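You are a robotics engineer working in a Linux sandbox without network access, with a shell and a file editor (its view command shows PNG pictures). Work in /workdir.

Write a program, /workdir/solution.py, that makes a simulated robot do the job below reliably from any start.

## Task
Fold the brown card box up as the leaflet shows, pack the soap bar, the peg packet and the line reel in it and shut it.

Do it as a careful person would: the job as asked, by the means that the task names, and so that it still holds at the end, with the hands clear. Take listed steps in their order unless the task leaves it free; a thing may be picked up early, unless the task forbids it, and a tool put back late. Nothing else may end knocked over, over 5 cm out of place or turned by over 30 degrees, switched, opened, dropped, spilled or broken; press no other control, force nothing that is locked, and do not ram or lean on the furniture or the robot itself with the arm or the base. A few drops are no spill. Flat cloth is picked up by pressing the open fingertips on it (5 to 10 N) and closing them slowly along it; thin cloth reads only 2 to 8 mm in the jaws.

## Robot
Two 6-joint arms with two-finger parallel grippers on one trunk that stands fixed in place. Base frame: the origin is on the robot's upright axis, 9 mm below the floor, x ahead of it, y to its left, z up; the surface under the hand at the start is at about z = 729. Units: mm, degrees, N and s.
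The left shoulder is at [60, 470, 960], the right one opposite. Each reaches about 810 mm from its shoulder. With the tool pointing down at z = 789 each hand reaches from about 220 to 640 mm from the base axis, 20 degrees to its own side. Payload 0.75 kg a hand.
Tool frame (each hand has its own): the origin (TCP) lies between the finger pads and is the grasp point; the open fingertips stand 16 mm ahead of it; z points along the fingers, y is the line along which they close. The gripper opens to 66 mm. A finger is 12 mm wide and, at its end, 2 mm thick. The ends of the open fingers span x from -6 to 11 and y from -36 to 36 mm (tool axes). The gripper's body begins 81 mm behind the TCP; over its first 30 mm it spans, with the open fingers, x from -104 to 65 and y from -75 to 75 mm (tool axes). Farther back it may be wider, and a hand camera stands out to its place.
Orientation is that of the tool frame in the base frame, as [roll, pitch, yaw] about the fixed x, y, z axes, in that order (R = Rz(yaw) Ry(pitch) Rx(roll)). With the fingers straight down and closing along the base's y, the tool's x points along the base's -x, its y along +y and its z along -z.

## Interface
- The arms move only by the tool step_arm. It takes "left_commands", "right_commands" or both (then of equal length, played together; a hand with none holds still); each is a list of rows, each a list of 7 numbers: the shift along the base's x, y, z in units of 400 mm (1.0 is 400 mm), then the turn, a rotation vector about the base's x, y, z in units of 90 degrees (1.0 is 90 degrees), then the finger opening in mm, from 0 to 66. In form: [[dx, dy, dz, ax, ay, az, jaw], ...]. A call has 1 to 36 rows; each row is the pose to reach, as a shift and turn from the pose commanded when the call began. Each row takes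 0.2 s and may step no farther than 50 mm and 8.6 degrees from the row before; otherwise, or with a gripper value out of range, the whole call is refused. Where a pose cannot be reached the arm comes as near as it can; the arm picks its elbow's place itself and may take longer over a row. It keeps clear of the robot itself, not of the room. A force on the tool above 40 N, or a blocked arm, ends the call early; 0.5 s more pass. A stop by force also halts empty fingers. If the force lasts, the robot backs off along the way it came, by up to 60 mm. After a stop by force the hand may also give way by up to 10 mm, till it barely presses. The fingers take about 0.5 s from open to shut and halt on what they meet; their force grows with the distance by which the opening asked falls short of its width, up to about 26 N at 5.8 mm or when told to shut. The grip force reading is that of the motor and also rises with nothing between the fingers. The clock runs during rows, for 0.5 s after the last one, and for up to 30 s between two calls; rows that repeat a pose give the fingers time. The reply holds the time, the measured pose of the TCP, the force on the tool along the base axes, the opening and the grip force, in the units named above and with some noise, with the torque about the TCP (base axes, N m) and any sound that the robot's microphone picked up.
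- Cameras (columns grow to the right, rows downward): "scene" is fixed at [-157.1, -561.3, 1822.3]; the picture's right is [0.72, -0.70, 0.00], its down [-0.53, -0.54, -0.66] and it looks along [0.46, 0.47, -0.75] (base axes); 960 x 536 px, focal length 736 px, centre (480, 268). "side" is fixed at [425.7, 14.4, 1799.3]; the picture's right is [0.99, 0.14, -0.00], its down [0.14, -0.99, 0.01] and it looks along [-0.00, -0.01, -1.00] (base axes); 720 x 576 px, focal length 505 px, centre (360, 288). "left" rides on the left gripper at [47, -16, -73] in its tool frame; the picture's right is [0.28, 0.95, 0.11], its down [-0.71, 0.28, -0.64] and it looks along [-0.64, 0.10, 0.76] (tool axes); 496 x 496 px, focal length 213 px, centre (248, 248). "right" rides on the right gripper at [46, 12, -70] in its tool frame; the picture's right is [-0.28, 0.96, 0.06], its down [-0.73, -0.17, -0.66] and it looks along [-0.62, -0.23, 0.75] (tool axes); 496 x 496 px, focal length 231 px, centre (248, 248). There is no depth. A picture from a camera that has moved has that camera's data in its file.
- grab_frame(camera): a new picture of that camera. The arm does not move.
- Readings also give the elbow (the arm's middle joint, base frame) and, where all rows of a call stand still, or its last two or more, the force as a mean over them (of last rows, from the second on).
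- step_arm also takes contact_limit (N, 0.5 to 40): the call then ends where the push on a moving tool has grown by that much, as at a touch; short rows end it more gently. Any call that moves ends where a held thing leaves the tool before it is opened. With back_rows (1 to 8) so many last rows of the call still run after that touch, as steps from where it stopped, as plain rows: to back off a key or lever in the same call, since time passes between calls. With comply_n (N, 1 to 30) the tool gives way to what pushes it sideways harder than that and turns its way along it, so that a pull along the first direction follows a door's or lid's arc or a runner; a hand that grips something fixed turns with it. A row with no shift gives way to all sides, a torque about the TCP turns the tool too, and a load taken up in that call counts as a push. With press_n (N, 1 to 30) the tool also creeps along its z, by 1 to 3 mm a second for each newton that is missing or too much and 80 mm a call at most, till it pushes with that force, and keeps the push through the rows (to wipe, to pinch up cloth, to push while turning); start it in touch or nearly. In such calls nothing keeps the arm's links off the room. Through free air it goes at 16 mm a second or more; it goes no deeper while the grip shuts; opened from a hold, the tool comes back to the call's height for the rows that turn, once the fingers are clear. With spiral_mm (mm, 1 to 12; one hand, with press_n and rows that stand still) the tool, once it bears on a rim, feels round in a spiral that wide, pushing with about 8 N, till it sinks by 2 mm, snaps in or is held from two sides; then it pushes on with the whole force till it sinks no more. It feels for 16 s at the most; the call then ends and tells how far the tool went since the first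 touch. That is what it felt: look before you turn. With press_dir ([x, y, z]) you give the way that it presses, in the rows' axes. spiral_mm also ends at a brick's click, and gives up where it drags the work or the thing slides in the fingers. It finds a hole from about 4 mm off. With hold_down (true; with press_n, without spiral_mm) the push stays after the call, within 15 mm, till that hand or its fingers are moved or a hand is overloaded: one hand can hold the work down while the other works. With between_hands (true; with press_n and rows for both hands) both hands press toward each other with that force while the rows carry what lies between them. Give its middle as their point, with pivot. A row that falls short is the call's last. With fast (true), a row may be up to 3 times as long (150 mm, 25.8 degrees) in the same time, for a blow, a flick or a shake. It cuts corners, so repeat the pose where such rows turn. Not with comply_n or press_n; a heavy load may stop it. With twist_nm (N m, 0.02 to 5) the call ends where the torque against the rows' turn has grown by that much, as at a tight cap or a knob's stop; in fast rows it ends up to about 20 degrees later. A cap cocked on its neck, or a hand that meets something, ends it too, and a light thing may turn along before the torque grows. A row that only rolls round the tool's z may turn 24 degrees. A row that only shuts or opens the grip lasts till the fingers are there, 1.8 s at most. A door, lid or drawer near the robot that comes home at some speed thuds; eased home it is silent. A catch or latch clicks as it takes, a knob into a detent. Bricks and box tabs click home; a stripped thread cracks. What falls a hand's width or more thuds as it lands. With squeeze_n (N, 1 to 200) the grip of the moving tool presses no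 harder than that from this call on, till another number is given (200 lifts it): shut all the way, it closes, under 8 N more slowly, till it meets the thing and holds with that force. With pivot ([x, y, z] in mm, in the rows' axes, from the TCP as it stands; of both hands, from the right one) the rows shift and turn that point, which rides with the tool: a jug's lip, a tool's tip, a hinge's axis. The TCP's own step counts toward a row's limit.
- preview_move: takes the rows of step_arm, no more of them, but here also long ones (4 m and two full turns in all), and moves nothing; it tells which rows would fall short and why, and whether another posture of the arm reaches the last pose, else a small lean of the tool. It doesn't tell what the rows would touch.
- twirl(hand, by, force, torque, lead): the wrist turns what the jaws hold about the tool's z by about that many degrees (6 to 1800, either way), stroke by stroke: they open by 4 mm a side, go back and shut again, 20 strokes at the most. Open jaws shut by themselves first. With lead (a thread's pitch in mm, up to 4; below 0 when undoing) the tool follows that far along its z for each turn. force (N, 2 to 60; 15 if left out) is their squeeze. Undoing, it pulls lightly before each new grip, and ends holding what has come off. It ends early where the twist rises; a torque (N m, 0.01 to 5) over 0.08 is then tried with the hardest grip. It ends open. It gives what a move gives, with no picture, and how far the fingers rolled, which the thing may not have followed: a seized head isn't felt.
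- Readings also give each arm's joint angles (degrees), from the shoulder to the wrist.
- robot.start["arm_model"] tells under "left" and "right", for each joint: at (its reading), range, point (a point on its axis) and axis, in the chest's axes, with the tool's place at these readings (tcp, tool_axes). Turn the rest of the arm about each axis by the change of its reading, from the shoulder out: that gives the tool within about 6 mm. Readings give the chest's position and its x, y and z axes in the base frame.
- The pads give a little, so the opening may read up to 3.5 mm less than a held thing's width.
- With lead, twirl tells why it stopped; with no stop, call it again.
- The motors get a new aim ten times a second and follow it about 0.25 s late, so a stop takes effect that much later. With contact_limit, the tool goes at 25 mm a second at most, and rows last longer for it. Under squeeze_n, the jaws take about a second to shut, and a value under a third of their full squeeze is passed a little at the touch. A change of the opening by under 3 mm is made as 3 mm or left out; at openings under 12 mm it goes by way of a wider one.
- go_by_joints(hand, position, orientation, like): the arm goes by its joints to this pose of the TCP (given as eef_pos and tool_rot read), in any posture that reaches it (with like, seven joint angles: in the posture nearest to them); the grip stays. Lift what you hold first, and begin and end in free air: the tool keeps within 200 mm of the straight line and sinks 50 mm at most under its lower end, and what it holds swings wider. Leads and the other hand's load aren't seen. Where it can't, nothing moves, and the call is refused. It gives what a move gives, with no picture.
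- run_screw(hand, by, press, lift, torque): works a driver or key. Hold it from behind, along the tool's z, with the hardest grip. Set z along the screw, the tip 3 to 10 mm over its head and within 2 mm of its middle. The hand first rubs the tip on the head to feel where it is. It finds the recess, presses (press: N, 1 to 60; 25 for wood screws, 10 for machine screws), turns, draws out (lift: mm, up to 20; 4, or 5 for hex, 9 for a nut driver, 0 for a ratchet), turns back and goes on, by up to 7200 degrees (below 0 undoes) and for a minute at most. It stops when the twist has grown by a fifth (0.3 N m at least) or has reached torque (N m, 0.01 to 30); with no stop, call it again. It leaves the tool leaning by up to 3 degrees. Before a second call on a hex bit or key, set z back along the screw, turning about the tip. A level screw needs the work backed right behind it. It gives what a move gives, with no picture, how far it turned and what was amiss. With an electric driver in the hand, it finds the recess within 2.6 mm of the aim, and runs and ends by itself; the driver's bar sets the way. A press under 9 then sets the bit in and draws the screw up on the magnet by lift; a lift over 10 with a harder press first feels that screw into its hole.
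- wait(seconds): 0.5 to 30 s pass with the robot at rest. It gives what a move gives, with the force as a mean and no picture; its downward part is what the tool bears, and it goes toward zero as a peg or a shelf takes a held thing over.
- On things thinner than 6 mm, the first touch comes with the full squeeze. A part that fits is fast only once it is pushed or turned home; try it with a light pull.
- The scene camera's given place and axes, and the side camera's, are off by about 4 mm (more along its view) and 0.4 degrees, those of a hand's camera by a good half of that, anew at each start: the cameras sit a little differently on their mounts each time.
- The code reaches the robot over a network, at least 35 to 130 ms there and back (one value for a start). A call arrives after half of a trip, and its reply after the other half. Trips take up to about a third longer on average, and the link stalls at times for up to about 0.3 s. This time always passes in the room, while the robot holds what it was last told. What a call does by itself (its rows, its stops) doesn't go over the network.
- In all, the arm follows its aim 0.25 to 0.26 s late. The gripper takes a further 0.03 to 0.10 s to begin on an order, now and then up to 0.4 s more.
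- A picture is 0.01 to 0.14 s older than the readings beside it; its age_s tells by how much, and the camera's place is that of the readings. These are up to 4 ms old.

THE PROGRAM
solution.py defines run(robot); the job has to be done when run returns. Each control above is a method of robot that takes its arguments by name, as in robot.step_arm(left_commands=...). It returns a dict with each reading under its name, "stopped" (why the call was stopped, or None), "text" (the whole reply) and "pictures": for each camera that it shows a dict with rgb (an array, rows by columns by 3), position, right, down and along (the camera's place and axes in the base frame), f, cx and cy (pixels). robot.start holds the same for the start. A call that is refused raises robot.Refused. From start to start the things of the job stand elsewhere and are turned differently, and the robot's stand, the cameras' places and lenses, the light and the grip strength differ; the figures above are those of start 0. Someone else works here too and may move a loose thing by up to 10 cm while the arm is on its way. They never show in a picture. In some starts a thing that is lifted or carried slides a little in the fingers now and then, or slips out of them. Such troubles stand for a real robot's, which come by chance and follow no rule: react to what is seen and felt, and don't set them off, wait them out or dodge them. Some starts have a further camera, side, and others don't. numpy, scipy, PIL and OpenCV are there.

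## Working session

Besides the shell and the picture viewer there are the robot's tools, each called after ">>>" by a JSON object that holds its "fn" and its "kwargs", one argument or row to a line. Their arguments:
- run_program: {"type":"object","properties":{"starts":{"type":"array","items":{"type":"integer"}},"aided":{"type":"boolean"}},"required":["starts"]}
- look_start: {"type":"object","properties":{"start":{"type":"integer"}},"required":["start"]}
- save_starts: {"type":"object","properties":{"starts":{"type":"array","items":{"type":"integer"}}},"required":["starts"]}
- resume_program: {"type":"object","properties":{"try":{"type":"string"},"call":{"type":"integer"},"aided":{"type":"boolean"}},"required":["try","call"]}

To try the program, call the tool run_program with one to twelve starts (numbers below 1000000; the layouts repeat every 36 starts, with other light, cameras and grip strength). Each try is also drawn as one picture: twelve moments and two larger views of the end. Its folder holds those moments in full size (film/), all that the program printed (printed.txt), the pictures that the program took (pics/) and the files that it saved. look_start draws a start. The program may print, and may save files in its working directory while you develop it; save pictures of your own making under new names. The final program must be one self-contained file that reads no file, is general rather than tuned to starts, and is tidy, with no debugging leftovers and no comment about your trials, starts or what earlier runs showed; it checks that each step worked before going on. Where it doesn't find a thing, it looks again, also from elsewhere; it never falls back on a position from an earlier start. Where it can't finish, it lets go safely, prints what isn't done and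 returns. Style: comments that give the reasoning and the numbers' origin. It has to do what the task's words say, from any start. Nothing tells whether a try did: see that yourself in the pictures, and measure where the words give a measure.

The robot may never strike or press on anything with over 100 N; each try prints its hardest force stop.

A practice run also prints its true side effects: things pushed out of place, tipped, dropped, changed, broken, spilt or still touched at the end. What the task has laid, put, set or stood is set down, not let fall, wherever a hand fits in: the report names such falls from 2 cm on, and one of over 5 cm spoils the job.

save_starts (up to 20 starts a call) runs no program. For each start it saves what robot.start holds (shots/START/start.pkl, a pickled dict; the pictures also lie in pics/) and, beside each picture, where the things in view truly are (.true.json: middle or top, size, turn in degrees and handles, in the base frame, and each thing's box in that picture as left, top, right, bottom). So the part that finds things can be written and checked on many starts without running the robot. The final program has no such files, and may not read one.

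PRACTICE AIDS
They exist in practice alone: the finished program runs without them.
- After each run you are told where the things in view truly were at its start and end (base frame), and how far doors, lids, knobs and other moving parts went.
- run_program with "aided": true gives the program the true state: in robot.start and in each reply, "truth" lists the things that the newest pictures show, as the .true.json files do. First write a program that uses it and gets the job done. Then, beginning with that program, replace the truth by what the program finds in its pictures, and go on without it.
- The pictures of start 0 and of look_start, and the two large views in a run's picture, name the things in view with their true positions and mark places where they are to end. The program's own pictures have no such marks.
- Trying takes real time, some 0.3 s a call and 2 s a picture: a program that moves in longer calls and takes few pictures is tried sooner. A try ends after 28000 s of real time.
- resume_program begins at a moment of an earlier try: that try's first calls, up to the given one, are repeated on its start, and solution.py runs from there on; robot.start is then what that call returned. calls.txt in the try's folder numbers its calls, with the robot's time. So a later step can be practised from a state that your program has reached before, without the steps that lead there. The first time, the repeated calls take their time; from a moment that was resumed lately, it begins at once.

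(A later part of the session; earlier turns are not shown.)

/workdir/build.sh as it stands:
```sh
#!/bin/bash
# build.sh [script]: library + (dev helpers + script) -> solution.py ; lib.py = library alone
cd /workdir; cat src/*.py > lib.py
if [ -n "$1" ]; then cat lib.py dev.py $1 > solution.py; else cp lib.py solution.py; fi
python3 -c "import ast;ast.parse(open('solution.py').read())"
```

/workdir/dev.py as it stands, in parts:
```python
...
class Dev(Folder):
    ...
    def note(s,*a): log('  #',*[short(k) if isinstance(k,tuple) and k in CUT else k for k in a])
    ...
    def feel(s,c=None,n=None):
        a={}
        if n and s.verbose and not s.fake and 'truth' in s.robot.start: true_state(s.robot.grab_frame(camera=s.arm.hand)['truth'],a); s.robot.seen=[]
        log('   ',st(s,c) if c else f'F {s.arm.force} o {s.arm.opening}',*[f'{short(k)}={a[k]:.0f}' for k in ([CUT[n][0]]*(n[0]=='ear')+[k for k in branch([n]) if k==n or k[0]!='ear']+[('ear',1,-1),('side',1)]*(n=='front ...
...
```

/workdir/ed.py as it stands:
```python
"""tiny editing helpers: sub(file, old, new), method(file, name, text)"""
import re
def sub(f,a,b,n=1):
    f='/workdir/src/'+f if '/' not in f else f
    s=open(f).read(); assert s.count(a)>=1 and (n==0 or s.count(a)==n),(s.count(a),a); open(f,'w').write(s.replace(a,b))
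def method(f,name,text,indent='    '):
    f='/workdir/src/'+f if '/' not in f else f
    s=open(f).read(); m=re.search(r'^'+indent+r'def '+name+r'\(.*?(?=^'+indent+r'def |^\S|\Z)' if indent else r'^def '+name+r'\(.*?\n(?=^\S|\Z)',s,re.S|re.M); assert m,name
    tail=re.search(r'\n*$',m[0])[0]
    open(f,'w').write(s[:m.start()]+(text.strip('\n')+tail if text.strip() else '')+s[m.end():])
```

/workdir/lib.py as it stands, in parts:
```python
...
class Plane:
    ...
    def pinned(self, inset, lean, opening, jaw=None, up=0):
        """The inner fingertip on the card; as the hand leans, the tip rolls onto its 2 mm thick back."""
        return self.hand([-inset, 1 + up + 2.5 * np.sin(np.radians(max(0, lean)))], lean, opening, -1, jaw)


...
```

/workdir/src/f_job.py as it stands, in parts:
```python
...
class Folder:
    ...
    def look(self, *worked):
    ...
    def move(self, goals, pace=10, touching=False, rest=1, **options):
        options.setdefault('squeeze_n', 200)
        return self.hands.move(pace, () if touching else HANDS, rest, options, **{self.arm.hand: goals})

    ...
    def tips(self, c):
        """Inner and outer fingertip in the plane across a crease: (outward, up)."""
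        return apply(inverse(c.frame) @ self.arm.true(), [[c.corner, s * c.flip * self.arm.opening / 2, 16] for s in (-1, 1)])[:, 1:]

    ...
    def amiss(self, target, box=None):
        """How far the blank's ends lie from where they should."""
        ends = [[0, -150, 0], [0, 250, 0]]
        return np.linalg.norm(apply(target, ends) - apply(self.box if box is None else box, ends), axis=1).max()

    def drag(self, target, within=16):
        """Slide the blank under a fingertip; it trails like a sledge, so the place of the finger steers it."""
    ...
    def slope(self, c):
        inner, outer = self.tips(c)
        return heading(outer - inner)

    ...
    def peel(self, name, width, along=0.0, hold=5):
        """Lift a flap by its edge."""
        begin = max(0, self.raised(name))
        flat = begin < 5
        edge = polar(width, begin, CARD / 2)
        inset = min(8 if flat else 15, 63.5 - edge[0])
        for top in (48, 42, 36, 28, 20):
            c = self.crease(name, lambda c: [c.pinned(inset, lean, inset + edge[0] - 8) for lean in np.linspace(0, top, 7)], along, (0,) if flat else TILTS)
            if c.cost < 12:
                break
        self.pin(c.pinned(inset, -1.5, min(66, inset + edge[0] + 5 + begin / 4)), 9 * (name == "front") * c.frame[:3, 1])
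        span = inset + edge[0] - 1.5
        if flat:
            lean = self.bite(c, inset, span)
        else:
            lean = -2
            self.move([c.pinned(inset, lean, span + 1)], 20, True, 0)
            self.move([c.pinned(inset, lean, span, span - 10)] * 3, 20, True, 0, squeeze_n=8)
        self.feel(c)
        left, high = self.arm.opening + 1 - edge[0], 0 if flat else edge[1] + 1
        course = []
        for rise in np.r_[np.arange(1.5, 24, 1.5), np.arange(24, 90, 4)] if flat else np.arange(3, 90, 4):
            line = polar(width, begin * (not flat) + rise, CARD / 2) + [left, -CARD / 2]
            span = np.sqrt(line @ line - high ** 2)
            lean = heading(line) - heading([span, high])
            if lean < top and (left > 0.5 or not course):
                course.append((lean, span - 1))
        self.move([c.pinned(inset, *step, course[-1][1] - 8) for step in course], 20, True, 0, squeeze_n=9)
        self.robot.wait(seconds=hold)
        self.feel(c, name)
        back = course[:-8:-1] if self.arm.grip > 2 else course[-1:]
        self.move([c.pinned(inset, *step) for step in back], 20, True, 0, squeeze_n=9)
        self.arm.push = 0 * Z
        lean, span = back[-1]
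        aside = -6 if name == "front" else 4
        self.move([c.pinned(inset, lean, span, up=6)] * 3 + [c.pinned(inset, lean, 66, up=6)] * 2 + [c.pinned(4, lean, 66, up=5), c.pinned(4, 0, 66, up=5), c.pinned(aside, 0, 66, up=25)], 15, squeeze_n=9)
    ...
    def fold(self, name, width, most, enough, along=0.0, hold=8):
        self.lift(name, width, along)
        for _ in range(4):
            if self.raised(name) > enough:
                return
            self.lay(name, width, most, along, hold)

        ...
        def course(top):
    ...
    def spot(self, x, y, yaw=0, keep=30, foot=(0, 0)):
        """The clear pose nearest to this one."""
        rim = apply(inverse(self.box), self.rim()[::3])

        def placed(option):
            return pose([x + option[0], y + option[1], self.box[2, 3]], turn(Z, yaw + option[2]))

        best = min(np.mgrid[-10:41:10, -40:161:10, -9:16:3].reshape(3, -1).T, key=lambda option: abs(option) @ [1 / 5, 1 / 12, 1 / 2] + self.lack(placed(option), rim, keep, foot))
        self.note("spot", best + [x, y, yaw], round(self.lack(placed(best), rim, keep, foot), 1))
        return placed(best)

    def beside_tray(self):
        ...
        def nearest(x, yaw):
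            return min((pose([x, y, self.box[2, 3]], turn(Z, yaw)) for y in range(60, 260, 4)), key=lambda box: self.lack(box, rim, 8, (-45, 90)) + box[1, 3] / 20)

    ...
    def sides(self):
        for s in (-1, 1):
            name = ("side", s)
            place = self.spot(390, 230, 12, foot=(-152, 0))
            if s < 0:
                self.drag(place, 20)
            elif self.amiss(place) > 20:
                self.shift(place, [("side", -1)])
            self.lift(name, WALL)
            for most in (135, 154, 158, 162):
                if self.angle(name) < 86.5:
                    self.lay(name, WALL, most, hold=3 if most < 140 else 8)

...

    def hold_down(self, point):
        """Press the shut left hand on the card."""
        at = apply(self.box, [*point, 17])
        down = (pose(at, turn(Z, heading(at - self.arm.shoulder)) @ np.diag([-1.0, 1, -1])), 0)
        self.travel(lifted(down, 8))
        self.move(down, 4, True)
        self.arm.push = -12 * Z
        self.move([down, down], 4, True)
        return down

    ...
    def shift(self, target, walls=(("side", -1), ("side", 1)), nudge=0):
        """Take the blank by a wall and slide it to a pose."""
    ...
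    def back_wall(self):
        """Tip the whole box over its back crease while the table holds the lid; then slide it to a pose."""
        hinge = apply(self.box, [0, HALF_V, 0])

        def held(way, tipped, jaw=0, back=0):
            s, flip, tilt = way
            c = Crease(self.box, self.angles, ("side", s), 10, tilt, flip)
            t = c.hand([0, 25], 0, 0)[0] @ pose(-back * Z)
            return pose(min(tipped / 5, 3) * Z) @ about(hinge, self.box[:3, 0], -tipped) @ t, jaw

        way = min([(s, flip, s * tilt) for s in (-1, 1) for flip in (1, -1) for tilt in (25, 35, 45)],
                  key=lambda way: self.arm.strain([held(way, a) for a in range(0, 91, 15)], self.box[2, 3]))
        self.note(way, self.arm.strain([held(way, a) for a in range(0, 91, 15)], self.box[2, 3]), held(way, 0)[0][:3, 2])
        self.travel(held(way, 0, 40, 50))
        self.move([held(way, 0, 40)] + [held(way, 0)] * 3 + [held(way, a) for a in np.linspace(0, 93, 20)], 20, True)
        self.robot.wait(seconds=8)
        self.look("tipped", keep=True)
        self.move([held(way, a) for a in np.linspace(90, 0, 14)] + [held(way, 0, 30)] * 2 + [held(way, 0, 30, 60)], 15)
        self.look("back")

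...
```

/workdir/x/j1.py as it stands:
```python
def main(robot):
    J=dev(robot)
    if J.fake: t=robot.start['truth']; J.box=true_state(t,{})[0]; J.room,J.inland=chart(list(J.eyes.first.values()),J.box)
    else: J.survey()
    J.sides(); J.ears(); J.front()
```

```bash
cd /workdir && cat > /tmp/e.py <<'EOF'
from ed import *
f='f_job.py'
method(f,'bite','''
    def bite(self, c, inset, width):
        """Take the edge of a flat flap, with the outer fingertip right on the table."""
        card, span = self.tips(c)[0, 1], inset + width - 1.5
        self.move([c.pinned(inset, -1.5, span)] * 2 + [c.pinned(inset, -5, span, up=2)], 20, True, 0)
        level = np.degrees((self.tips(c)[1, 1] - card) / span)
        lean = level + 0.5
        self.move([c.pinned(inset, lean, span)] * 2, 20, True, 0)
        self.move([c.pinned(inset, lean, span, width + 0.5)] * 2, 20, True, 0, squeeze_n=8)
        held = self.arm.opening
        for _ in range(8):
            if self.arm.opening < held - 1.5:
                break
            lean -= np.clip(self.slope(c) - level, 0.25, 0.6)
            self.move([c.pinned(inset, lean, span, width + 0.5)], 20, True, 0, squeeze_n=8)
        self.note("bite", *np.round([level, lean, self.slope(c), held, self.arm.opening], 1))
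''')
sub(f,'inset = min(8 if flat else 15, 63.5 - edge[0])','inset = min(11 if flat else 15, 63.5 - edge[0])')
sub(f,'''            lean = self.bite(c, inset, span)
        else:
            lean = -2
            self.move([c.pinned(inset, lean, span + 1)], 20, True, 0)
            self.move([c.pinned(inset, lean, span, span - 10)] * 3, 20, True, 0, squeeze_n=8)
''','''            self.bite(c, inset, edge[0])
        else:
            self.move([c.pinned(inset, -2, span + 1)], 20, True, 0)
            self.move([c.pinned(inset, -2, span, span - 10)] * 3, 20, True, 0, squeeze_n=8)
''')
sub(f,'''self.move([c.pinned(inset, *step, course[-1][1] - 8) for step in course], 20, True, 0, squeeze_n=9)''','''self.move([c.pinned(inset, lean, span, min(width - 1.5, span - 5)) for lean, span in course], 20, True, 0, squeeze_n=9)''')
sub(f,'np.mgrid[-10:41:10, -40:161:10, -9:16:3]','np.mgrid[0:41:10, -40:161:10, -9:16:3]')
sub(f,'''place = self.spot(390, 230, 12, foot=(-152, 0))
            if s < 0:
                self.drag(place, 20)''','''place = self.spot(390 - 8 * s, 230, 12, foot=(-152, 0))
            if s < 0:
                self.drag(place, 14)''')
sub(f,'rim, 8, (-45, 90)','rim, 11, (-45, 90)',2)
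sub(f,'''        self.look("tipped", keep=True)
''','''        self.feel(None, "back")
''')
sub(f,'''    def hold_down(self''','''    def lid(self):
        place = self.spot(400, 195)
        for name, *fold in ((("wing", -1), 42.9, 165, 92, 15), (("wing", 1), 42.9, 165, 92, 15), ("flap", 42.4, 118, 58)):
            if self.amiss(place) > 30:
                self.shift(place)
            self.fold(name, *fold)
        self.back_wall()

    def hold_down(self''')
EOF
PYTHONPATH=. python3 /tmp/e.py && sed -i 's/J.ears(); J.front()$/J.ears(); J.front(); J.lid()/' x/j1.py && ./build.sh x/j1.py && cat fake.py | head -60 && time python3 fake.py 4 && tail -40 /tmp/fk/log.txt | cut -c1-150
```

```text
# kinematic stand-in: python3 fake.py START [START..]  (checks reach/syntax only)
import sys,os,runpy,pickle,json,glob,numpy as np,traceback
sys.path.insert(0,'/workdir'); import lib
from scipy.spatial.transform import Rotation
class Fake:
    class Refused(Exception): pass
    def __init__(s,i):
        s.start=pickle.load(open(f'/workdir/shots/{i}/start.pkl','rb')); T={}
        for f in sorted(glob.glob(f'/workdir/shots/{i}/pics/*.true.json'))[::-1]:
            for t in json.load(open(f))['things']: T[t['name']]=t
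        s.start['truth']=list(T.values()); s.r=dict(s.start); s.a={h:lib.Arm(s.start,h) for h in lib.HANDS}; s.n=0
    def step_arm(s,**k):
        s.r=dict(s.r); s.n+=1
        for h,a in s.a.items():
            rows=k.get(h+'_commands')
            if not rows: continue
            assert len(rows)<=36
            d=np.diff(np.array([[0]*7]+rows),axis=0)
            assert np.linalg.norm(d[:,:3],axis=1).max()*400<=50 and np.linalg.norm(d[:,3:6],axis=1).max()*90<=14
            c=a.command
            for r in rows:
                a.command=lib.pose(c[:3,3]+400*np.array(r[:3]),lib.rot(np.array(r[3:6])*np.pi/2)@c[:3,:3])
                q,m=a.solve(a.command,a.q); q=q+lib.SAG*a.loads(q); b=a.band(q); a.q=np.clip(a.q,q-b,q+b)
            T=a.chain(a.q)[0]
            s.r.update({h+'_eef_pos':T[:3,3],h+'_tool_rot':Rotation.from_matrix(T[:3,:3]).as_euler('xyz',degrees=True),h+'_joint angles':np.insert(a.q,2,0),h+'_finger_gap':r[6]})
        s.r['t']+=.2*len(k.get('left_commands') or k['right_commands'])+.6
        return s.r
    def wait(s,**k): return s.r
    def preview_move(s,**k): return {"text":""}
    def grab_frame(s,camera): return {'pictures':{camera:s.start['pictures'][camera]},'truth':s.start['truth']}
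os.makedirs('/tmp/fk',exist_ok=True); os.chdir('/tmp/fk')
for i in sys.argv[1:]:
    open('log.txt','w'); r=Fake(i)
    try: runpy.run_path('/workdir/solution.py')['run'](r); print(i,'ok',r.n,round(r.r['t']))
    except Exception: print(i,traceback.format_exc()[-700:])
4 ok 388 791
    in -5.9,8.0 out -5.9,8.0 (126.7) P [0. 0. 0.] F [ 0.2  0.5 -0.1] o 0.0 g 0.0 clicks 0
    in -5.9,8.0 out -5.9,8.0 (126.7) P [0. 0. 0.] F [ 0.2  0.5 -0.1] o 0.0 g 0.0 clicks 0
  # spot [400 195   0] 0
  # (('side', 1), 0, 0, 1) 0.0
  # bite -5.3 -8.0 -6.4 43.4 43.4
    in 1.0,-5.3 out 44.1,-10.2 (-13.0) P [  0.   0. -17.] F [0.6 0.  0.2] o 43.4 g 0.0 
    in -5.2,-3.3 out 30.4,9.6 (17.6) P [  0.   0. -17.] F [0.6 0.  0.2] o 37.8244850161096 g 0.0 
  # crease w- 3.9 (-18, -1)
    in -4.0,-4.4 out 39.0,-5.2 (-7.6) P [  0.   0. -17.] F [0.6 0.  0.2] o 42.97226963030926 g 0.0 
    in -15.4,-6.3 out 7.5,17.2 (66.6) P [  0.   0. -17.] F [0.6 0.  0.2] o 32.8250797470394 g 0.0 
  # crease w- 3.8 (-18, -1)
  # [ 31.  45. 165.  23.  13.]
    in -25.6,-10.9 out -13.5,-5.5 (-157.7) P [  0.   0. -17.] F [0.6 0.  0.2] o 13.27724322955901 g 0.0 
  # crease w- 0.2 (0, -1)
  # [ 48.  40. 165.  18.  23.]
    in -40.1,-10.7 out -18.8,-3.1 (-170.6) P [  0.   0. -17.] F [0.6 0.  0.2] o 22.53124296472964 g 0.0 
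  # bite -7.1 -8.6 -10.7 43.4 43.4
    in -18.0,-15.4 out 24.6,-23.5 (-43.6) P [  0.   0. -17.] F [0.6 0.  0.2] o 43.4 g 0.0 
    in -29.4,-20.8 out 7.1,-10.9 (-56.9) P [  0.   0. -17.] F [0.6 0.  0.2] o 37.8244850161096 g 0.0 
  # crease w+ 6.1 (-25, -1)
    in -21.9,-18.5 out 20.9,-21.7 (-46.1) P [  0.   0. -17.] F [0.6 0.  0.2] o 42.97226963030926 g 0.0 
    in -28.1,-14.5 out -4.2,8.0 (117.9) P [  0.   0. -17.] F [0.6 0.  0.2] o 32.8250797470394 g 0.0 
  # crease w+ 5.4 (-25, -1)
  # [ 31.  45. 165.  23.  13.]
    in -48.5,-19.5 out -36.0,-15.0 (-157.3) P [  0.   0. -17.] F [0.6 0.  0.2] o 13.27724322955901 g 0.0 
  # crease w+ 6.4 (-25, -1)
  # [ 48.  40. 165.  18.  23.]
    in -61.7,-15.0 out -40.0,-8.9 (-167.4) P [  0.   0. -17.] F [0.6 0.  0.2] o 22.53124296472964 g 0.0 
  # crease flap 0.5 (0, 1)
  # bite -4.7 -6.2 -6.5 42.9 42.9
    in -8.4,-8.9 out 34.3,-13.8 (-22.0) P [  0.   0. -17.] F [0.6 0.  0.2] o 42.9 g 0.0 
    in -12.4,-8.0 out 12.9,18.1 (54.5) P [  0.   0. -17.] F [0.6 0.  0.2] o 36.360506856524495 g 0.0 
  # crease flap 0.1 (0, 1)
    in -11.2,-8.2 out 31.3,-9.9 (-17.5) P [  0.   0. -17.] F [0.6 0.  0.2] o 42.51911573679094 g 0.0 
    in -16.3,-7.9 out 6.4,15.1 (67.0) P [  0.   0. -17.] F [0.6 0.  0.2] o 32.37757252346319 g 0.0 
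  # crease flap 0.1 (0, 1)
  # [ 32.  45. 118.  45.  35.]
    in -34.3,-9.5 out -8.9,14.7 (121.2) P [  0.   0. -17.] F [0.6 0.  0.2] o 35.14187315424173 g 0.0 
  # (-1, 1, -35) 0 [ 0.   0.6 -0.8]
    F [0.6 0.  0.2] o 0.0 
real	0m14.786s
user	0m14.904s
sys	0m0.188s
```

>>> {"fn": "run_program", "kwargs": {
  "starts": [4,12,22,30,35,1],
  "aided": true
}}

```text
start 4: the program ran to its end; ended at 1528 s after 833 calls; force stops 5, the hardest at 43 N; side effects: none; picture: runs/114_start4/film.png
truly, at the start (base frame, mm): brown card box middle [383.0, 296.0, 724.0], turned -21.0 degrees; soap bar middle [451.0, 3.0, 737.0], turned -14.0 degrees; brown card box inside top [384.0, 297.0, 725.0], turned -21.0 degrees; peg packet middle [443.0, -103.0, 737.0], turned -51.0 degrees; line reel middle [423.0, -172.0, 737.0], turned 88.0 degrees; small white tray middle [429.0, -103.0, 729.0], turned 176.0 degrees; brown card box right back ear middle [537.0, 360.0, 724.0], turned to 0.0 degrees (shut 90.0, open 0.0); brown card box back wall middle [423.0, 403.0, 724.0], turned to -0.0 degrees (shut 90.0, open 0.0); brown card box right side middle [497.0, 253.0, 724.0], turned to 0.0 degrees (shut 90.0, open 0.0); brown card box right lid wing middle [568.0, 469.0, 724.0], turned to 0.0 degrees (shut 90.0, open 0.0); brown card box lid middle [462.0, 506.0, 724.0], turned to 0.0 degrees (shut 90.0, open 0.0); brown card box left back ear middle [309.0, 446.0, 724.0], turned to 0.0 degrees (shut 90.0, open 0.0); card box leaflet middle [757.0, 303.0, 855.0], turned -87.0 degrees; brown card box inner wall middle [322.0, 135.0, 724.0], turned to -0.0 degrees (shut 90.0, open 0.0); brown card box left side middle [269.0, 339.0, 724.0], turned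 to 0.0 degrees (shut 90.0, open 0.0); brown card box left lid wing middle [358.0, 548.0, 724.0], turned to 0.0 degrees (shut 90.0, open 0.0)
truly, at the end (base frame, mm): brown card box middle [400.0, 186.0, 724.0], turned 2.0 degrees; soap bar middle [455.0, -6.0, 737.0], turned -14.0 degrees; brown card box inside top [400.0, 187.0, 725.0], turned 2.0 degrees; peg packet middle [447.0, -111.0, 737.0], turned -51.0 degrees; line reel middle [427.0, -181.0, 737.0], turned 88.0 degrees; brown card box lid middle [393.0, 386.0, 801.0], turned to -0.8 degrees (shut 90.0, open 0.0); brown card box left lid wing middle [303.0, 374.0, 819.0], turned to 97.2 degrees (shut 90.0, open 0.0); brown card box right lid wing middle [482.0, 381.0, 819.0], turned to 98.4 degrees (shut 90.0, open 0.0); brown card box lid flap middle [390.0, 450.0, 869.0], turned to 67.2 degrees (shut 90.0, open 0.0); brown card box back wall middle [396.0, 295.0, 739.0], turned to 35.2 degrees (shut 90.0, open 0.0); brown card box left back ear middle [328.0, 271.0, 750.0], turned to 85.1 degrees (shut 90.0, open 0.0); brown card box right back ear middle [467.0, 277.0, 751.0], turned to 83.2 degrees (shut 90.0, open 0.0); brown card box left side middle [303.0, 182.0, 749.0], turned to 88.5 degrees (shut 90.0, open 0.0); brown card box right side middle [499.0, 189.0, 749.0], turned to 85.9 degrees (shut 90.0, open 0.0); brown card box inner wall middle [404.0, 98.0, 784.0], turned to 6.0 degrees (shut 90.0, open 0.0); brown card box left front ear middle [336.0, 96.0, 750.0], turned to 87.6 degrees (shut 90.0, open 0.0)
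truly, parts that move: brown card box right back ear turns from 90 (shut) to 0 (open) degrees: 0 at the start, -32.1 to 142.6 on the way, 83.2 at the end; brown card box back wall turns from 90 (shut) to 0 (open) degrees: -0 at the start, -1.1 to 87.8 on the way, 35.2 at the end; brown card box right side turns from 90 (shut) to 0 (open) degrees: 0 at the start, 0 to 149 on the way, 85.9 at the end; brown card box right lid wing turns from 90 (shut) to 0 (open) degrees: 0 at the start, 0 to 165 on the way, 98.4 at the end; brown card box lid turns from 90 (shut) to 0 (open) degrees: 0 at the start, -0.8 to 3.9 on the way, -0.8 at the end; brown card box left back ear turns from 90 (shut) to 0 (open) degrees: 0 at the start, -32.2 to 146 on the way, 85.1 at the end; brown card box inner wall turns from 90 (shut) to 0 (open) degrees: -0 at the start, -1.2 to 13.9 on the way, 6 at the end; brown card box left side turns from 90 (shut) to 0 (open) degrees: 0 at the start, 0 to 147.8 on the way, 88.5 at the end

start 12: the program ran to its end; ended at 1379 s after 732 calls; force stops 0; side effects: none; picture: runs/114_start12/film.png
truly, at the start (base frame, mm): brown card box middle [441.0, 279.0, 718.0], turned -12.0 degrees; soap bar middle [430.0, -14.0, 731.0], turned 132.0 degrees; brown card box inside top [442.0, 281.0, 720.0], turned -12.0 degrees; peg packet middle [413.0, -103.0, 731.0], turned 170.0 degrees; line reel middle [427.0, -182.0, 732.0], turned -142.0 degrees; small white tray middle [419.0, -96.0, 723.0], turned 173.0 degrees; brown card box left side middle [322.0, 305.0, 718.0], turned to 0.0 degrees (shut 90.0, open 0.0); brown card box inner wall middle [406.0, 111.0, 718.0], turned to -0.0 degrees (shut 90.0, open 0.0);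 brown card box left front ear middle [298.0, 192.0, 718.0], turned to -0.0 degrees (shut 90.0, open 0.0); brown card box front wall middle [417.0, 167.0, 718.0], turned to -0.0 degrees (shut 90.0, open 0.0); brown card box left back ear middle [346.0, 417.0, 718.0], turned to 0.0 degrees (shut 90.0, open 0.0); brown card box wall top middle [411.0, 139.0, 718.0], turned to -0.0 degrees (shut 90.0, open 0.0); brown card box back wall middle [465.0, 392.0, 718.0], turned to -0.0 degrees (shut 90.0, open 0.0); brown card box right side middle [561.0, 254.0, 718.0], turned to 0.0 degrees (shut 90.0, open 0.0); brown card box right front ear middle [537.0, 141.0, 718.0], turned to -0.0 degrees (shut 90.0, open 0.0); brown card box right back ear middle [584.0, 366.0, 718.0], turned to 0.0 degrees (shut 90.0, open 0.0)
truly, at the end (base frame, mm): brown card box middle [399.0, 199.0, 718.0], turned 3.0 degrees; soap bar middle [431.0, -17.0, 731.0], turned 132.0 degrees; brown card box inside top [399.0, 201.0, 720.0], turned 3.0 degrees; peg packet middle [414.0, -106.0, 731.0], turned 170.0 degrees; line reel middle [427.0, -185.0, 732.0], turned -142.0 degrees; brown card box lid middle [390.0, 403.0, 789.0], turned to -0.9 degrees (shut 90.0, open 0.0); brown card box right lid wing middle [480.0, 400.0, 808.0], turned to 96.2 degrees (shut 90.0, open 0.0); brown card box left lid wing middle [301.0, 392.0, 808.0], turned to 97.8 degrees (shut 90.0, open 0.0); brown card box lid flap middle [387.0, 471.0, 853.0], turned to 69.4 degrees (shut 90.0, open 0.0); brown card box back wall middle [394.0, 310.0, 732.0], turned to 32.2 degrees (shut 90.0, open 0.0); brown card box right back ear middle [464.0, 290.0, 744.0], turned to 84.4 degrees (shut 90.0, open 0.0); brown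 card box left back ear middle [327.0, 283.0, 744.0], turned to 85.9 degrees (shut 90.0, open 0.0); brown card box right side middle [496.0, 203.0, 744.0], turned to 89.3 degrees (shut 90.0, open 0.0); brown card box left side middle [303.0, 195.0, 744.0], turned to 90.3 degrees (shut 90.0, open 0.0); brown card box wall top middle [403.0, 113.0, 770.0], turned to 82.4 degrees (shut 90.0, open 0.0); brown card box inner wall middle [403.0, 117.0, 745.0], turned to 96.7 degrees (shut 90.0, open 0.0)
truly, parts that move: brown card box left side turns from 90 (shut) to 0 (open) degrees: 0 at the start, 0 to 149.6 on the way, 90.3 at the end; brown card box inner wall turns from 90 (shut) to 0 (open) degrees: -0 at the start, -0.2 to 109.6 on the way, 96.7 at the end; brown card box left front ear turns from 90 (shut) to 0 (open) degrees: -0 at the start, -33.7 to 144.8 on the way, 89.6 at the end; brown card box front wall turns from 90 (shut) to 0 (open) degrees: -0 at the start, -0.1 to 90.5 on the way, 89.5 at the end; brown card box left back ear turns from 90 (shut) to 0 (open) degrees: 0 at the start, -34.2 to 146.9 on the way, 85.9 at the end; brown card box wall top turns from 90 (shut) to 0 (open) degrees: -0 at the start, -0.1 to 126.8 on the way, 82.4 at the end; brown card box back wall turns from 90 (shut) to 0 (open) degrees: -0 at the start, -1.2 to 81.2 on the way, 32.2 at the end; brown card box right side turns from 90 (shut) to 0 (open) degrees: 0 at the start, 0 to 148 on the way, 89.3 at the end

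start 22: the program ran to its end; ended at 1394 s after 753 calls; force stops 1, the hardest at 40 N; side effects: none; picture: runs/114_start22/film.png
truly, at the start (base frame, mm): brown card box middle [450.0, 240.0, 726.0], turned -12.0 degrees; soap bar middle [258.0, -55.0, 738.0], turned -91.0 degrees; brown card box inside top [450.0, 242.0, 727.0], turned -12.0 degrees; peg packet middle [331.0, -106.0, 740.0], turned -70.0 degrees; line reel middle [402.0, -176.0, 740.0], turned -155.0 degrees; small white tray middle [333.0, -107.0, 730.0], turned -125.0 degrees; brown card box left side middle [330.0, 266.0, 726.0], turned to 0.0 degrees (shut 90.0, open 0.0); brown card box left back ear middle [354.0, 377.0, 726.0], turned to 0.0 degrees (shut 90.0, open 0.0); brown card box left front ear middle [307.0, 153.0, 726.0], turned to -0.0 degrees (shut 90.0, open 0.0); brown card box back wall middle [474.0, 352.0, 726.0], turned to -0.0 degrees (shut 90.0, open 0.0); brown card box inner wall middle [414.0, 72.0, 726.0], turned to -0.0 degrees (shut 90.0, open 0.0); brown card box front wall middle [426.0, 128.0, 726.0], turned to -0.0 degrees (shut 90.0, open 0.0); brown card box wall top middle [420.0, 100.0, 726.0], turned to -0.0 degrees (shut 90.0, open 0.0); brown card box right side middle [569.0, 215.0, 726.0], turned to 0.0 degrees (shut 90.0, open 0.0); brown card box left lid wing middle [388.0, 486.0, 726.0], turned to 0.0 degrees (shut 90.0, open 0.0); brown card box lid middle [497.0, 460.0, 726.0], turned to 0.0 degrees (shut 90.0, open 0.0)
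truly, at the end (base frame, mm): brown card box middle [397.0, 189.0, 726.0], turned 2.0 degrees; soap bar middle [258.0, -55.0, 738.0], turned -91.0 degrees; brown card box inside top [397.0, 191.0, 727.0], turned 2.0 degrees; peg packet middle [331.0, -106.0, 740.0], turned -70.0 degrees; line reel middle [402.0, -176.0, 740.0], turned -155.0 degrees; brown card box lid middle [391.0, 389.0, 804.0], turned to -1.0 degrees (shut 90.0, open 0.0); brown card box right lid wing middle [481.0, 383.0, 822.0], turned to 94.6 degrees (shut 90.0, open 0.0); brown card box left lid wing middle [301.0, 377.0, 822.0], turned to 94.7 degrees (shut 90.0, open 0.0); brown card box lid flap middle [388.0, 453.0, 873.0], turned to 65.0 degrees (shut 90.0, open 0.0); brown card box back wall middle [394.0, 299.0, 741.0], turned to 36.0 degrees (shut 90.0, open 0.0); brown card box right back ear middle [463.0, 280.0, 752.0], turned to 84.3 degrees (shut 90.0, open 0.0); brown card box left back ear middle [326.0, 275.0, 751.0], turned to 84.8 degrees (shut 90.0, open 0.0); brown card box right side middle [494.0, 193.0, 751.0], turned to 88.8 degrees (shut 90.0, open 0.0); brown card box left side middle [300.0, 186.0, 751.0], turned to 89.2 degrees (shut 90.0, open 0.0); brown card box wall top middle [400.0, 103.0, 777.0], turned to 82.0 degrees (shut 90.0, open 0.0); brown card box inner wall middle [400.0, 107.0, 752.0], turned to 97.1 degrees (shut 90.0, open 0.0)
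truly, parts that move: brown card box left side turns from 90 (shut) to 0 (open) degrees: 0 at the start, 0 to 149.2 on the way, 89.2 at the end; brown card box left back ear turns from 90 (shut) to 0 (open) degrees: 0 at the start, -37.7 to 142.2 on the way, 84.8 at the end; brown card box left front ear turns from 90 (shut) to 0 (open) degrees: -0 at the start, -37.7 to 146 on the way, 89.6 at the end; brown card box back wall turns from 90 (shut) to 0 (open) degrees: -0 at the start, -1.1 to 90.5 on the way, 36 at the end; brown card box inner wall turns from 90 (shut) to 0 (open) degrees: -0 at the start, -1.6 to 108.6 on the way, 97.1 at the end; brown card box front wall turns from 90 (shut) to 0 (open) degrees: -0 at the start, -1.5 to 101.1 on the way, 89.5 at the end; brown card box wall top turns from 90 (shut) to 0 (open) degrees: -0 at the start, -0 to 126.1 on the way, 82 at the end; brown card box right side turns from 90 (shut) to 0 (open) degrees: 0 at the start, 0 to 147.9 on the way, 88.8 at the end

start 30: the program ran to its end; ended at 1276 s after 726 calls; force stops 2, the hardest at 40 N; side effects: none; picture: runs/114_start30/film.png
truly, at the start (base frame, mm): brown card box middle [283.0, 244.0, 726.0], turned -2.0 degrees; soap bar middle [551.0, 16.0, 739.0], turned 150.0 degrees; brown card box inside top [283.0, 246.0, 727.0], turned -2.0 degrees; peg packet middle [484.0, -32.0, 738.0], turned -31.0 degrees; line reel middle [400.0, -69.0, 740.0], turned 153.0 degrees; brown card box right side middle [405.0, 240.0, 726.0], turned to 0.0 degrees (shut 90.0, open 0.0); brown card box right back ear middle [408.0, 354.0, 726.0], turned to 0.0 degrees (shut 90.0, open 0.0); brown card box right front ear middle [402.0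, 125.0, 726.0], turned to -0.0 degrees (shut 90.0, open 0.0); brown card box back wall middle [286.0, 359.0, 726.0], turned to -0.0 degrees (shut 90.0, open 0.0); brown card box front wall middle [280.0, 129.0, 726.0], turned to -0.0 degrees (shut 90.0, open 0.0); small white tray middle [483.0, -41.0, 731.0], turned 122.0 degrees; card box leaflet middle [647.0, 417.0, 857.0], turned -72.0 degrees; brown card box right lid wing middle [402.0, 468.0, 726.0], turned to 0.0 degrees (shut 90.0, open 0.0); brown card box wall top middle [279.0, 100.0, 726.0], turned to -0.0 degrees (shut 90.0, open 0.0); brown card box inner wall middle [278.0, 72.0, 726.0], turned to -0.0 degrees (shut 90.0, open 0.0); brown card box lid middle [290.0, 468.0, 726.0], turned to 0.0 degrees (shut 90.0, open 0.0)
truly, at the end (base frame, mm): brown card box middle [407.0, 197.0, 726.0], turned 12.0 degrees; soap bar middle [551.0, 16.0, 739.0], turned 150.0 degrees; brown card box inside top [407.0, 198.0, 728.0], turned 12.0 degrees; peg packet middle [484.0, -32.0, 738.0], turned -31.0 degrees; line reel middle [400.0, -69.0, 740.0], turned 153.0 degrees; brown card box left lid wing middle [249.0, 395.0, 726.0], turned to 0.5 degrees (shut 90.0, open 0.0); brown card box left back ear middle [322.0, 269.0, 752.0], turned to 82.7 degrees (shut 90.0, open 0.0); brown card box lid middle [359.0, 416.0, 726.0], turned to 0.0 degrees (shut 90.0, open 0.0); brown card box back wall middle [383.0, 309.0, 726.0], turned to -0.0 degrees (shut 90.0, open 0.0); brown card box lid flap middle [336.0, 518.0, 726.0], turned to 0.0 degrees (shut 90.0, open 0.0); brown card box left side middle [313.0, 176.0, 752.0], turned to 90.0 degrees (shut 90.0, open 0.0); brown card box right back ear middle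 [455.0, 298.0, 752.0], turned to 84.9 degrees (shut 90.0, open 0.0); brown card box right lid wing middle [468.0, 443.0, 726.0], turned to 0.3 degrees (shut 90.0, open 0.0); brown card box right side middle [502.0, 218.0, 752.0], turned to 90.0 degrees (shut 90.0, open 0.0); brown card box wall top middle [426.0, 113.0, 778.0], turned to 80.5 degrees (shut 90.0, open 0.0); brown card box inner wall middle [425.0, 116.0, 753.0], turned to 98.6 degrees (shut 90.0, open 0.0)
truly, parts that move: brown card box right side turns from 90 (shut) to 0 (open) degrees: 0 at the start, 0 to 148.4 on the way, 90 at the end; brown card box right back ear turns from 90 (shut) to 0 (open) degrees: 0 at the start, -29.4 to 145.7 on the way, 84.9 at the end; brown card box right front ear turns from 90 (shut) to 0 (open) degrees: -0 at the start, -28.9 to 152.7 on the way, 89.6 at the end; brown card box back wall turns from 90 (shut) to 0 (open) degrees: -0 at the start, -1.2 to 1.4 on the way, -0 at the end; brown card box front wall turns from 90 (shut) to 0 (open) degrees: -0 at the start, -0.6 to 108.1 on the way, 89.5 at the end; brown card box right lid wing turns from 90 (shut) to 0 (open) degrees: 0 at the start, 0 to 0.3 on the way, 0.3 at the end; brown card box wall top turns from 90 (shut) to 0 (open) degrees: -0 at the start, -0 to 116.4 on the way, 80.5 at the end; brown card box inner wall turns from 90 (shut) to 0 (open) degrees: -0 at the start, -0.3 to 109.9 on the way, 98.6 at the end

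start 35: the program ran to its end; ended at 947 s after 484 calls; force stops 3, the hardest at 43 N; side effects: none; picture: runs/114_start35/film.png
truly, at the start (base frame, mm): brown card box middle [302.0, 177.0, 718.0], turned 10.0 degrees; soap bar middle [292.0, -200.0, 731.0], turned 34.0 degrees; brown card box inside top [302.0, 179.0, 720.0], turned 10.0 degrees; peg packet middle [377.0, -201.0, 732.0], turned 88.0 degrees; line reel middle [454.0, -196.0, 732.0], turned 116.0 degrees; small white tray middle [380.0, -201.0, 723.0], turned -87.0 degrees; brown card box front wall middle [322.0, 64.0, 718.0], turned to -0.0 degrees (shut 90.0, open 0.0); brown card box wall top middle [327.0, 36.0, 718.0], turned to -0.0 degrees (shut 90.0, open 0.0); brown card box right side middle [423.0, 199.0, 718.0], turned to 0.0 degrees (shut 90.0, open 0.0); brown card box right front ear middle [442.0, 85.0, 718.0], turned to -0.0 degrees (shut 90.0, open 0.0); brown card box inner wall middle [332.0, 8.0, 718.0], turned to -0.0 degrees (shut 90.0, open 0.0); brown card box left side middle [182.0, 156.0, 718.0], turned to 0.0 degrees (shut 90.0, open 0.0); brown card box left front ear middle [202.0, 43.0, 718.0], turned to -0.0 degrees (shut 90.0, open 0.0); brown card box back wall middle [282.0, 290.0, 718.0], turned to -0.0 degrees (shut 90.0, open 0.0); brown card box right back ear middle [403.0, 311.0, 718.0], turned to 0.0 degrees (shut 90.0, open 0.0); brown card box left back ear middle [162.0, 269.0, 718.0], turned to 0.0 degrees (shut 90.0, open 0.0)
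truly, at the end (base frame, mm): brown card box middle [376.0, 347.0, 718.0], turned -2.0 degrees; soap bar middle [292.0, -200.0, 731.0], turned 34.0 degrees; brown card box inside top [376.0, 349.0, 720.0], turned -2.0 degrees; peg packet middle [377.0, -201.0, 732.0], turned 88.0 degrees; line reel middle [454.0, -196.0, 732.0], turned 116.0 degrees; brown card box right side middle [480.0, 343.0, 743.0], turned to 71.5 degrees (shut 90.0, open 0.0); brown card box right back ear middle [456.0, 433.0, 752.0], turned to 84.8 degrees (shut 90.0, open 0.0); brown card box right front ear middle [449.0, 258.0, 752.0], turned to 88.9 degrees (shut 90.0, open 0.0); brown card box inner wall middle [371.0, 242.0, 788.0], turned to -1.4 degrees (shut 90.0, open 0.0); brown card box front wall middle [372.0, 243.0, 739.0], turned to 52.8 degrees (shut 90.0, open 0.0); brown card box wall top middle [371.0, 229.0, 762.0], turned to 65.6 degrees (shut 90.0, open 0.0); brown card box back wall middle [380.0, 462.0, 719.0], turned to 0.0 degrees (shut 90.0, open 0.0); brown card box left back ear middle [301.0, 438.0, 752.0], turned to 85.2 degrees (shut 90.0, open 0.0); brown card box left front ear middle [295.0, 264.0, 752.0], turned to 89.0 degrees (shut 90.0, open 0.0); brown card box left side middle [271.0, 351.0, 743.0], turned to 70.5 degrees (shut 90.0, open 0.0); brown card box right lid wing middle [496.0, 571.0, 719.0], turned to 0.1 degrees (shut 90.0, open 0.0)
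truly, parts that move: brown card box front wall turns from 90 (shut) to 0 (open) degrees: -0 at the start, -0.5 to 108 on the way, 52.8 at the end; brown card box wall top turns from 90 (shut) to 0 (open) degrees: -0 at the start, -0 to 136.7 on the way, 65.6 at the end; brown card box right side turns from 90 (shut) to 0 (open) degrees: 0 at the start, 0 to 147.9 on the way, 71.5 at the end; brown card box right front ear turns from 90 (shut) to 0 (open) degrees: -0 at the start, -27.8 to 151.6 on the way, 88.9 at the end; brown card box inner wall turns from 90 (shut) to 0 (open) degrees: -0 at the start, -1.4 to 14.3 on the way, -1.4 at the end; brown card box left side turns from 90 (shut) to 0 (open) degrees: 0 at the start, 0 to 146.8 on the way, 70.5 at the end; brown card box left front ear turns from 90 (shut) to 0 (open) degrees: -0 at the start, -27.9 to 151.6 on the way, 89 at the end; brown card box back wall turns from 90 (shut) to 0 (open) degrees: -0 at the start, -0.8 to 1.7 on the way, 0 at the end

start 1: the program ran to its end; ended at 1413 s after 768 calls; force stops 4, the hardest at 40 N; side effects: none; picture: runs/114_start1/film.png
truly, at the start (base frame, mm): brown card box middle [383.0, 274.0, 712.0], turned 31.0 degrees; soap bar middle [397.0, -5.0, 725.0], turned 52.0 degrees; brown card box inside top [383.0, 276.0, 713.0], turned 31.0 degrees; peg packet middle [440.0, -62.0, 726.0], turned 53.0 degrees; line reel middle [451.0, -174.0, 726.0], turned -112.0 degrees; brown card box right side middle [489.0, 337.0, 712.0], turned to -0.0 degrees (shut 90.0, open 0.0); brown card box right back ear middle [430.0, 435.0, 712.0], turned to 0.0 degrees (shut 90.0, open 0.0); small white tray middle [430.0, -88.0, 717.0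], turned -158.0 degrees; brown card box left front ear middle [337.0, 113.0, 712.0], turned to -0.0 degrees (shut 90.0, open 0.0); brown card box back wall middle [325.0, 373.0, 712.0], turned to -0.0 degrees (shut 90.0, open 0.0); brown card box right front ear middle [547.0, 238.0, 712.0], turned to -0.0 degrees (shut 90.0, open 0.0); card box leaflet middle [718.0, 343.0, 843.0], turned -82.0 degrees; brown card box front wall middle [442.0, 176.0, 712.0], turned to -0.0 degrees (shut 90.0, open 0.0); brown card box right lid wing middle [363.0, 527.0, 712.0], turned to 0.0 degrees (shut 90.0, open 0.0); brown card box wall top middle [457.0, 151.0, 712.0], turned to -0.0 degrees (shut 90.0, open 0.0); brown card box lid middle [269.0, 467.0, 712.0], turned to -0.0 degrees (shut 90.0, open 0.0)
truly, at the end (base frame, mm): brown card box middle [382.0, 200.0, 712.0], turned 0.0 degrees; soap bar middle [397.0, -7.0, 725.0], turned 53.0 degrees; brown card box inside top [382.0, 202.0, 713.0], turned 0.0 degrees; peg packet middle [440.0, -64.0, 726.0], turned 54.0 degrees; line reel middle [452.0, -175.0, 726.0], turned -112.0 degrees; brown card box lid middle [380.0, 400.0, 789.0], turned to -0.9 degrees (shut 90.0, open 0.0); brown card box left lid wing middle [289.0, 391.0, 807.0], turned to 92.8 degrees (shut 90.0, open 0.0); brown card box right lid wing middle [470.0, 392.0, 807.0], turned to 97.3 degrees (shut 90.0, open 0.0); brown card box lid flap middle [380.0, 464.0, 857.0], turned to 69.0 degrees (shut 90.0, open 0.0); brown card box back wall middle [381.0, 310.0, 727.0], turned to 35.4 degrees (shut 90.0, open 0.0); brown card box left back ear middle [313.0, 288.0, 738.0], turned to 84.9 degrees (shut 90.0, open 0.0); brown card box right back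 ear middle [451.0, 290.0, 739.0], turned to 83.7 degrees (shut 90.0, open 0.0); brown card box left side middle [285.0, 199.0, 738.0], turned to 89.3 degrees (shut 90.0, open 0.0); brown card box right side middle [480.0, 201.0, 738.0], turned to 86.3 degrees (shut 90.0, open 0.0); brown card box inner wall middle [382.0, 113.0, 772.0], turned to 10.9 degrees (shut 90.0, open 0.0); brown card box left front ear middle [315.0, 113.0, 738.0], turned to 88.5 degrees (shut 90.0, open 0.0)
truly, parts that move: brown card box right side turns from 90 (shut) to 0 (open) degrees: -0 at the start, -0 to 148.5 on the way, 86.3 at the end; brown card box right back ear turns from 90 (shut) to 0 (open) degrees: 0 at the start, -29.7 to 143.4 on the way, 83.7 at the end; brown card box left front ear turns from 90 (shut) to 0 (open) degrees: -0 at the start, -39.8 to 149.8 on the way, 88.5 at the end; brown card box back wall turns from 90 (shut) to 0 (open) degrees: -0 at the start, -0.9 to 89.9 on the way, 35.4 at the end; brown card box right front ear turns from 90 (shut) to 0 (open) degrees: -0 at the start, -29.2 to 149.8 on the way, 88.6 at the end; brown card box front wall turns from 90 (shut) to 0 (open) degrees: -0 at the start, -0.1 to 105.3 on the way, 59.9 at the end; brown card box right lid wing turns from 90 (shut) to 0 (open) degrees: 0 at the start, 0 to 163.3 on the way, 97.3 at the end; brown card box wall top turns from 90 (shut) to 0 (open) degrees: -0 at the start, -0 to 137.9 on the way, 81.7 at the end
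```

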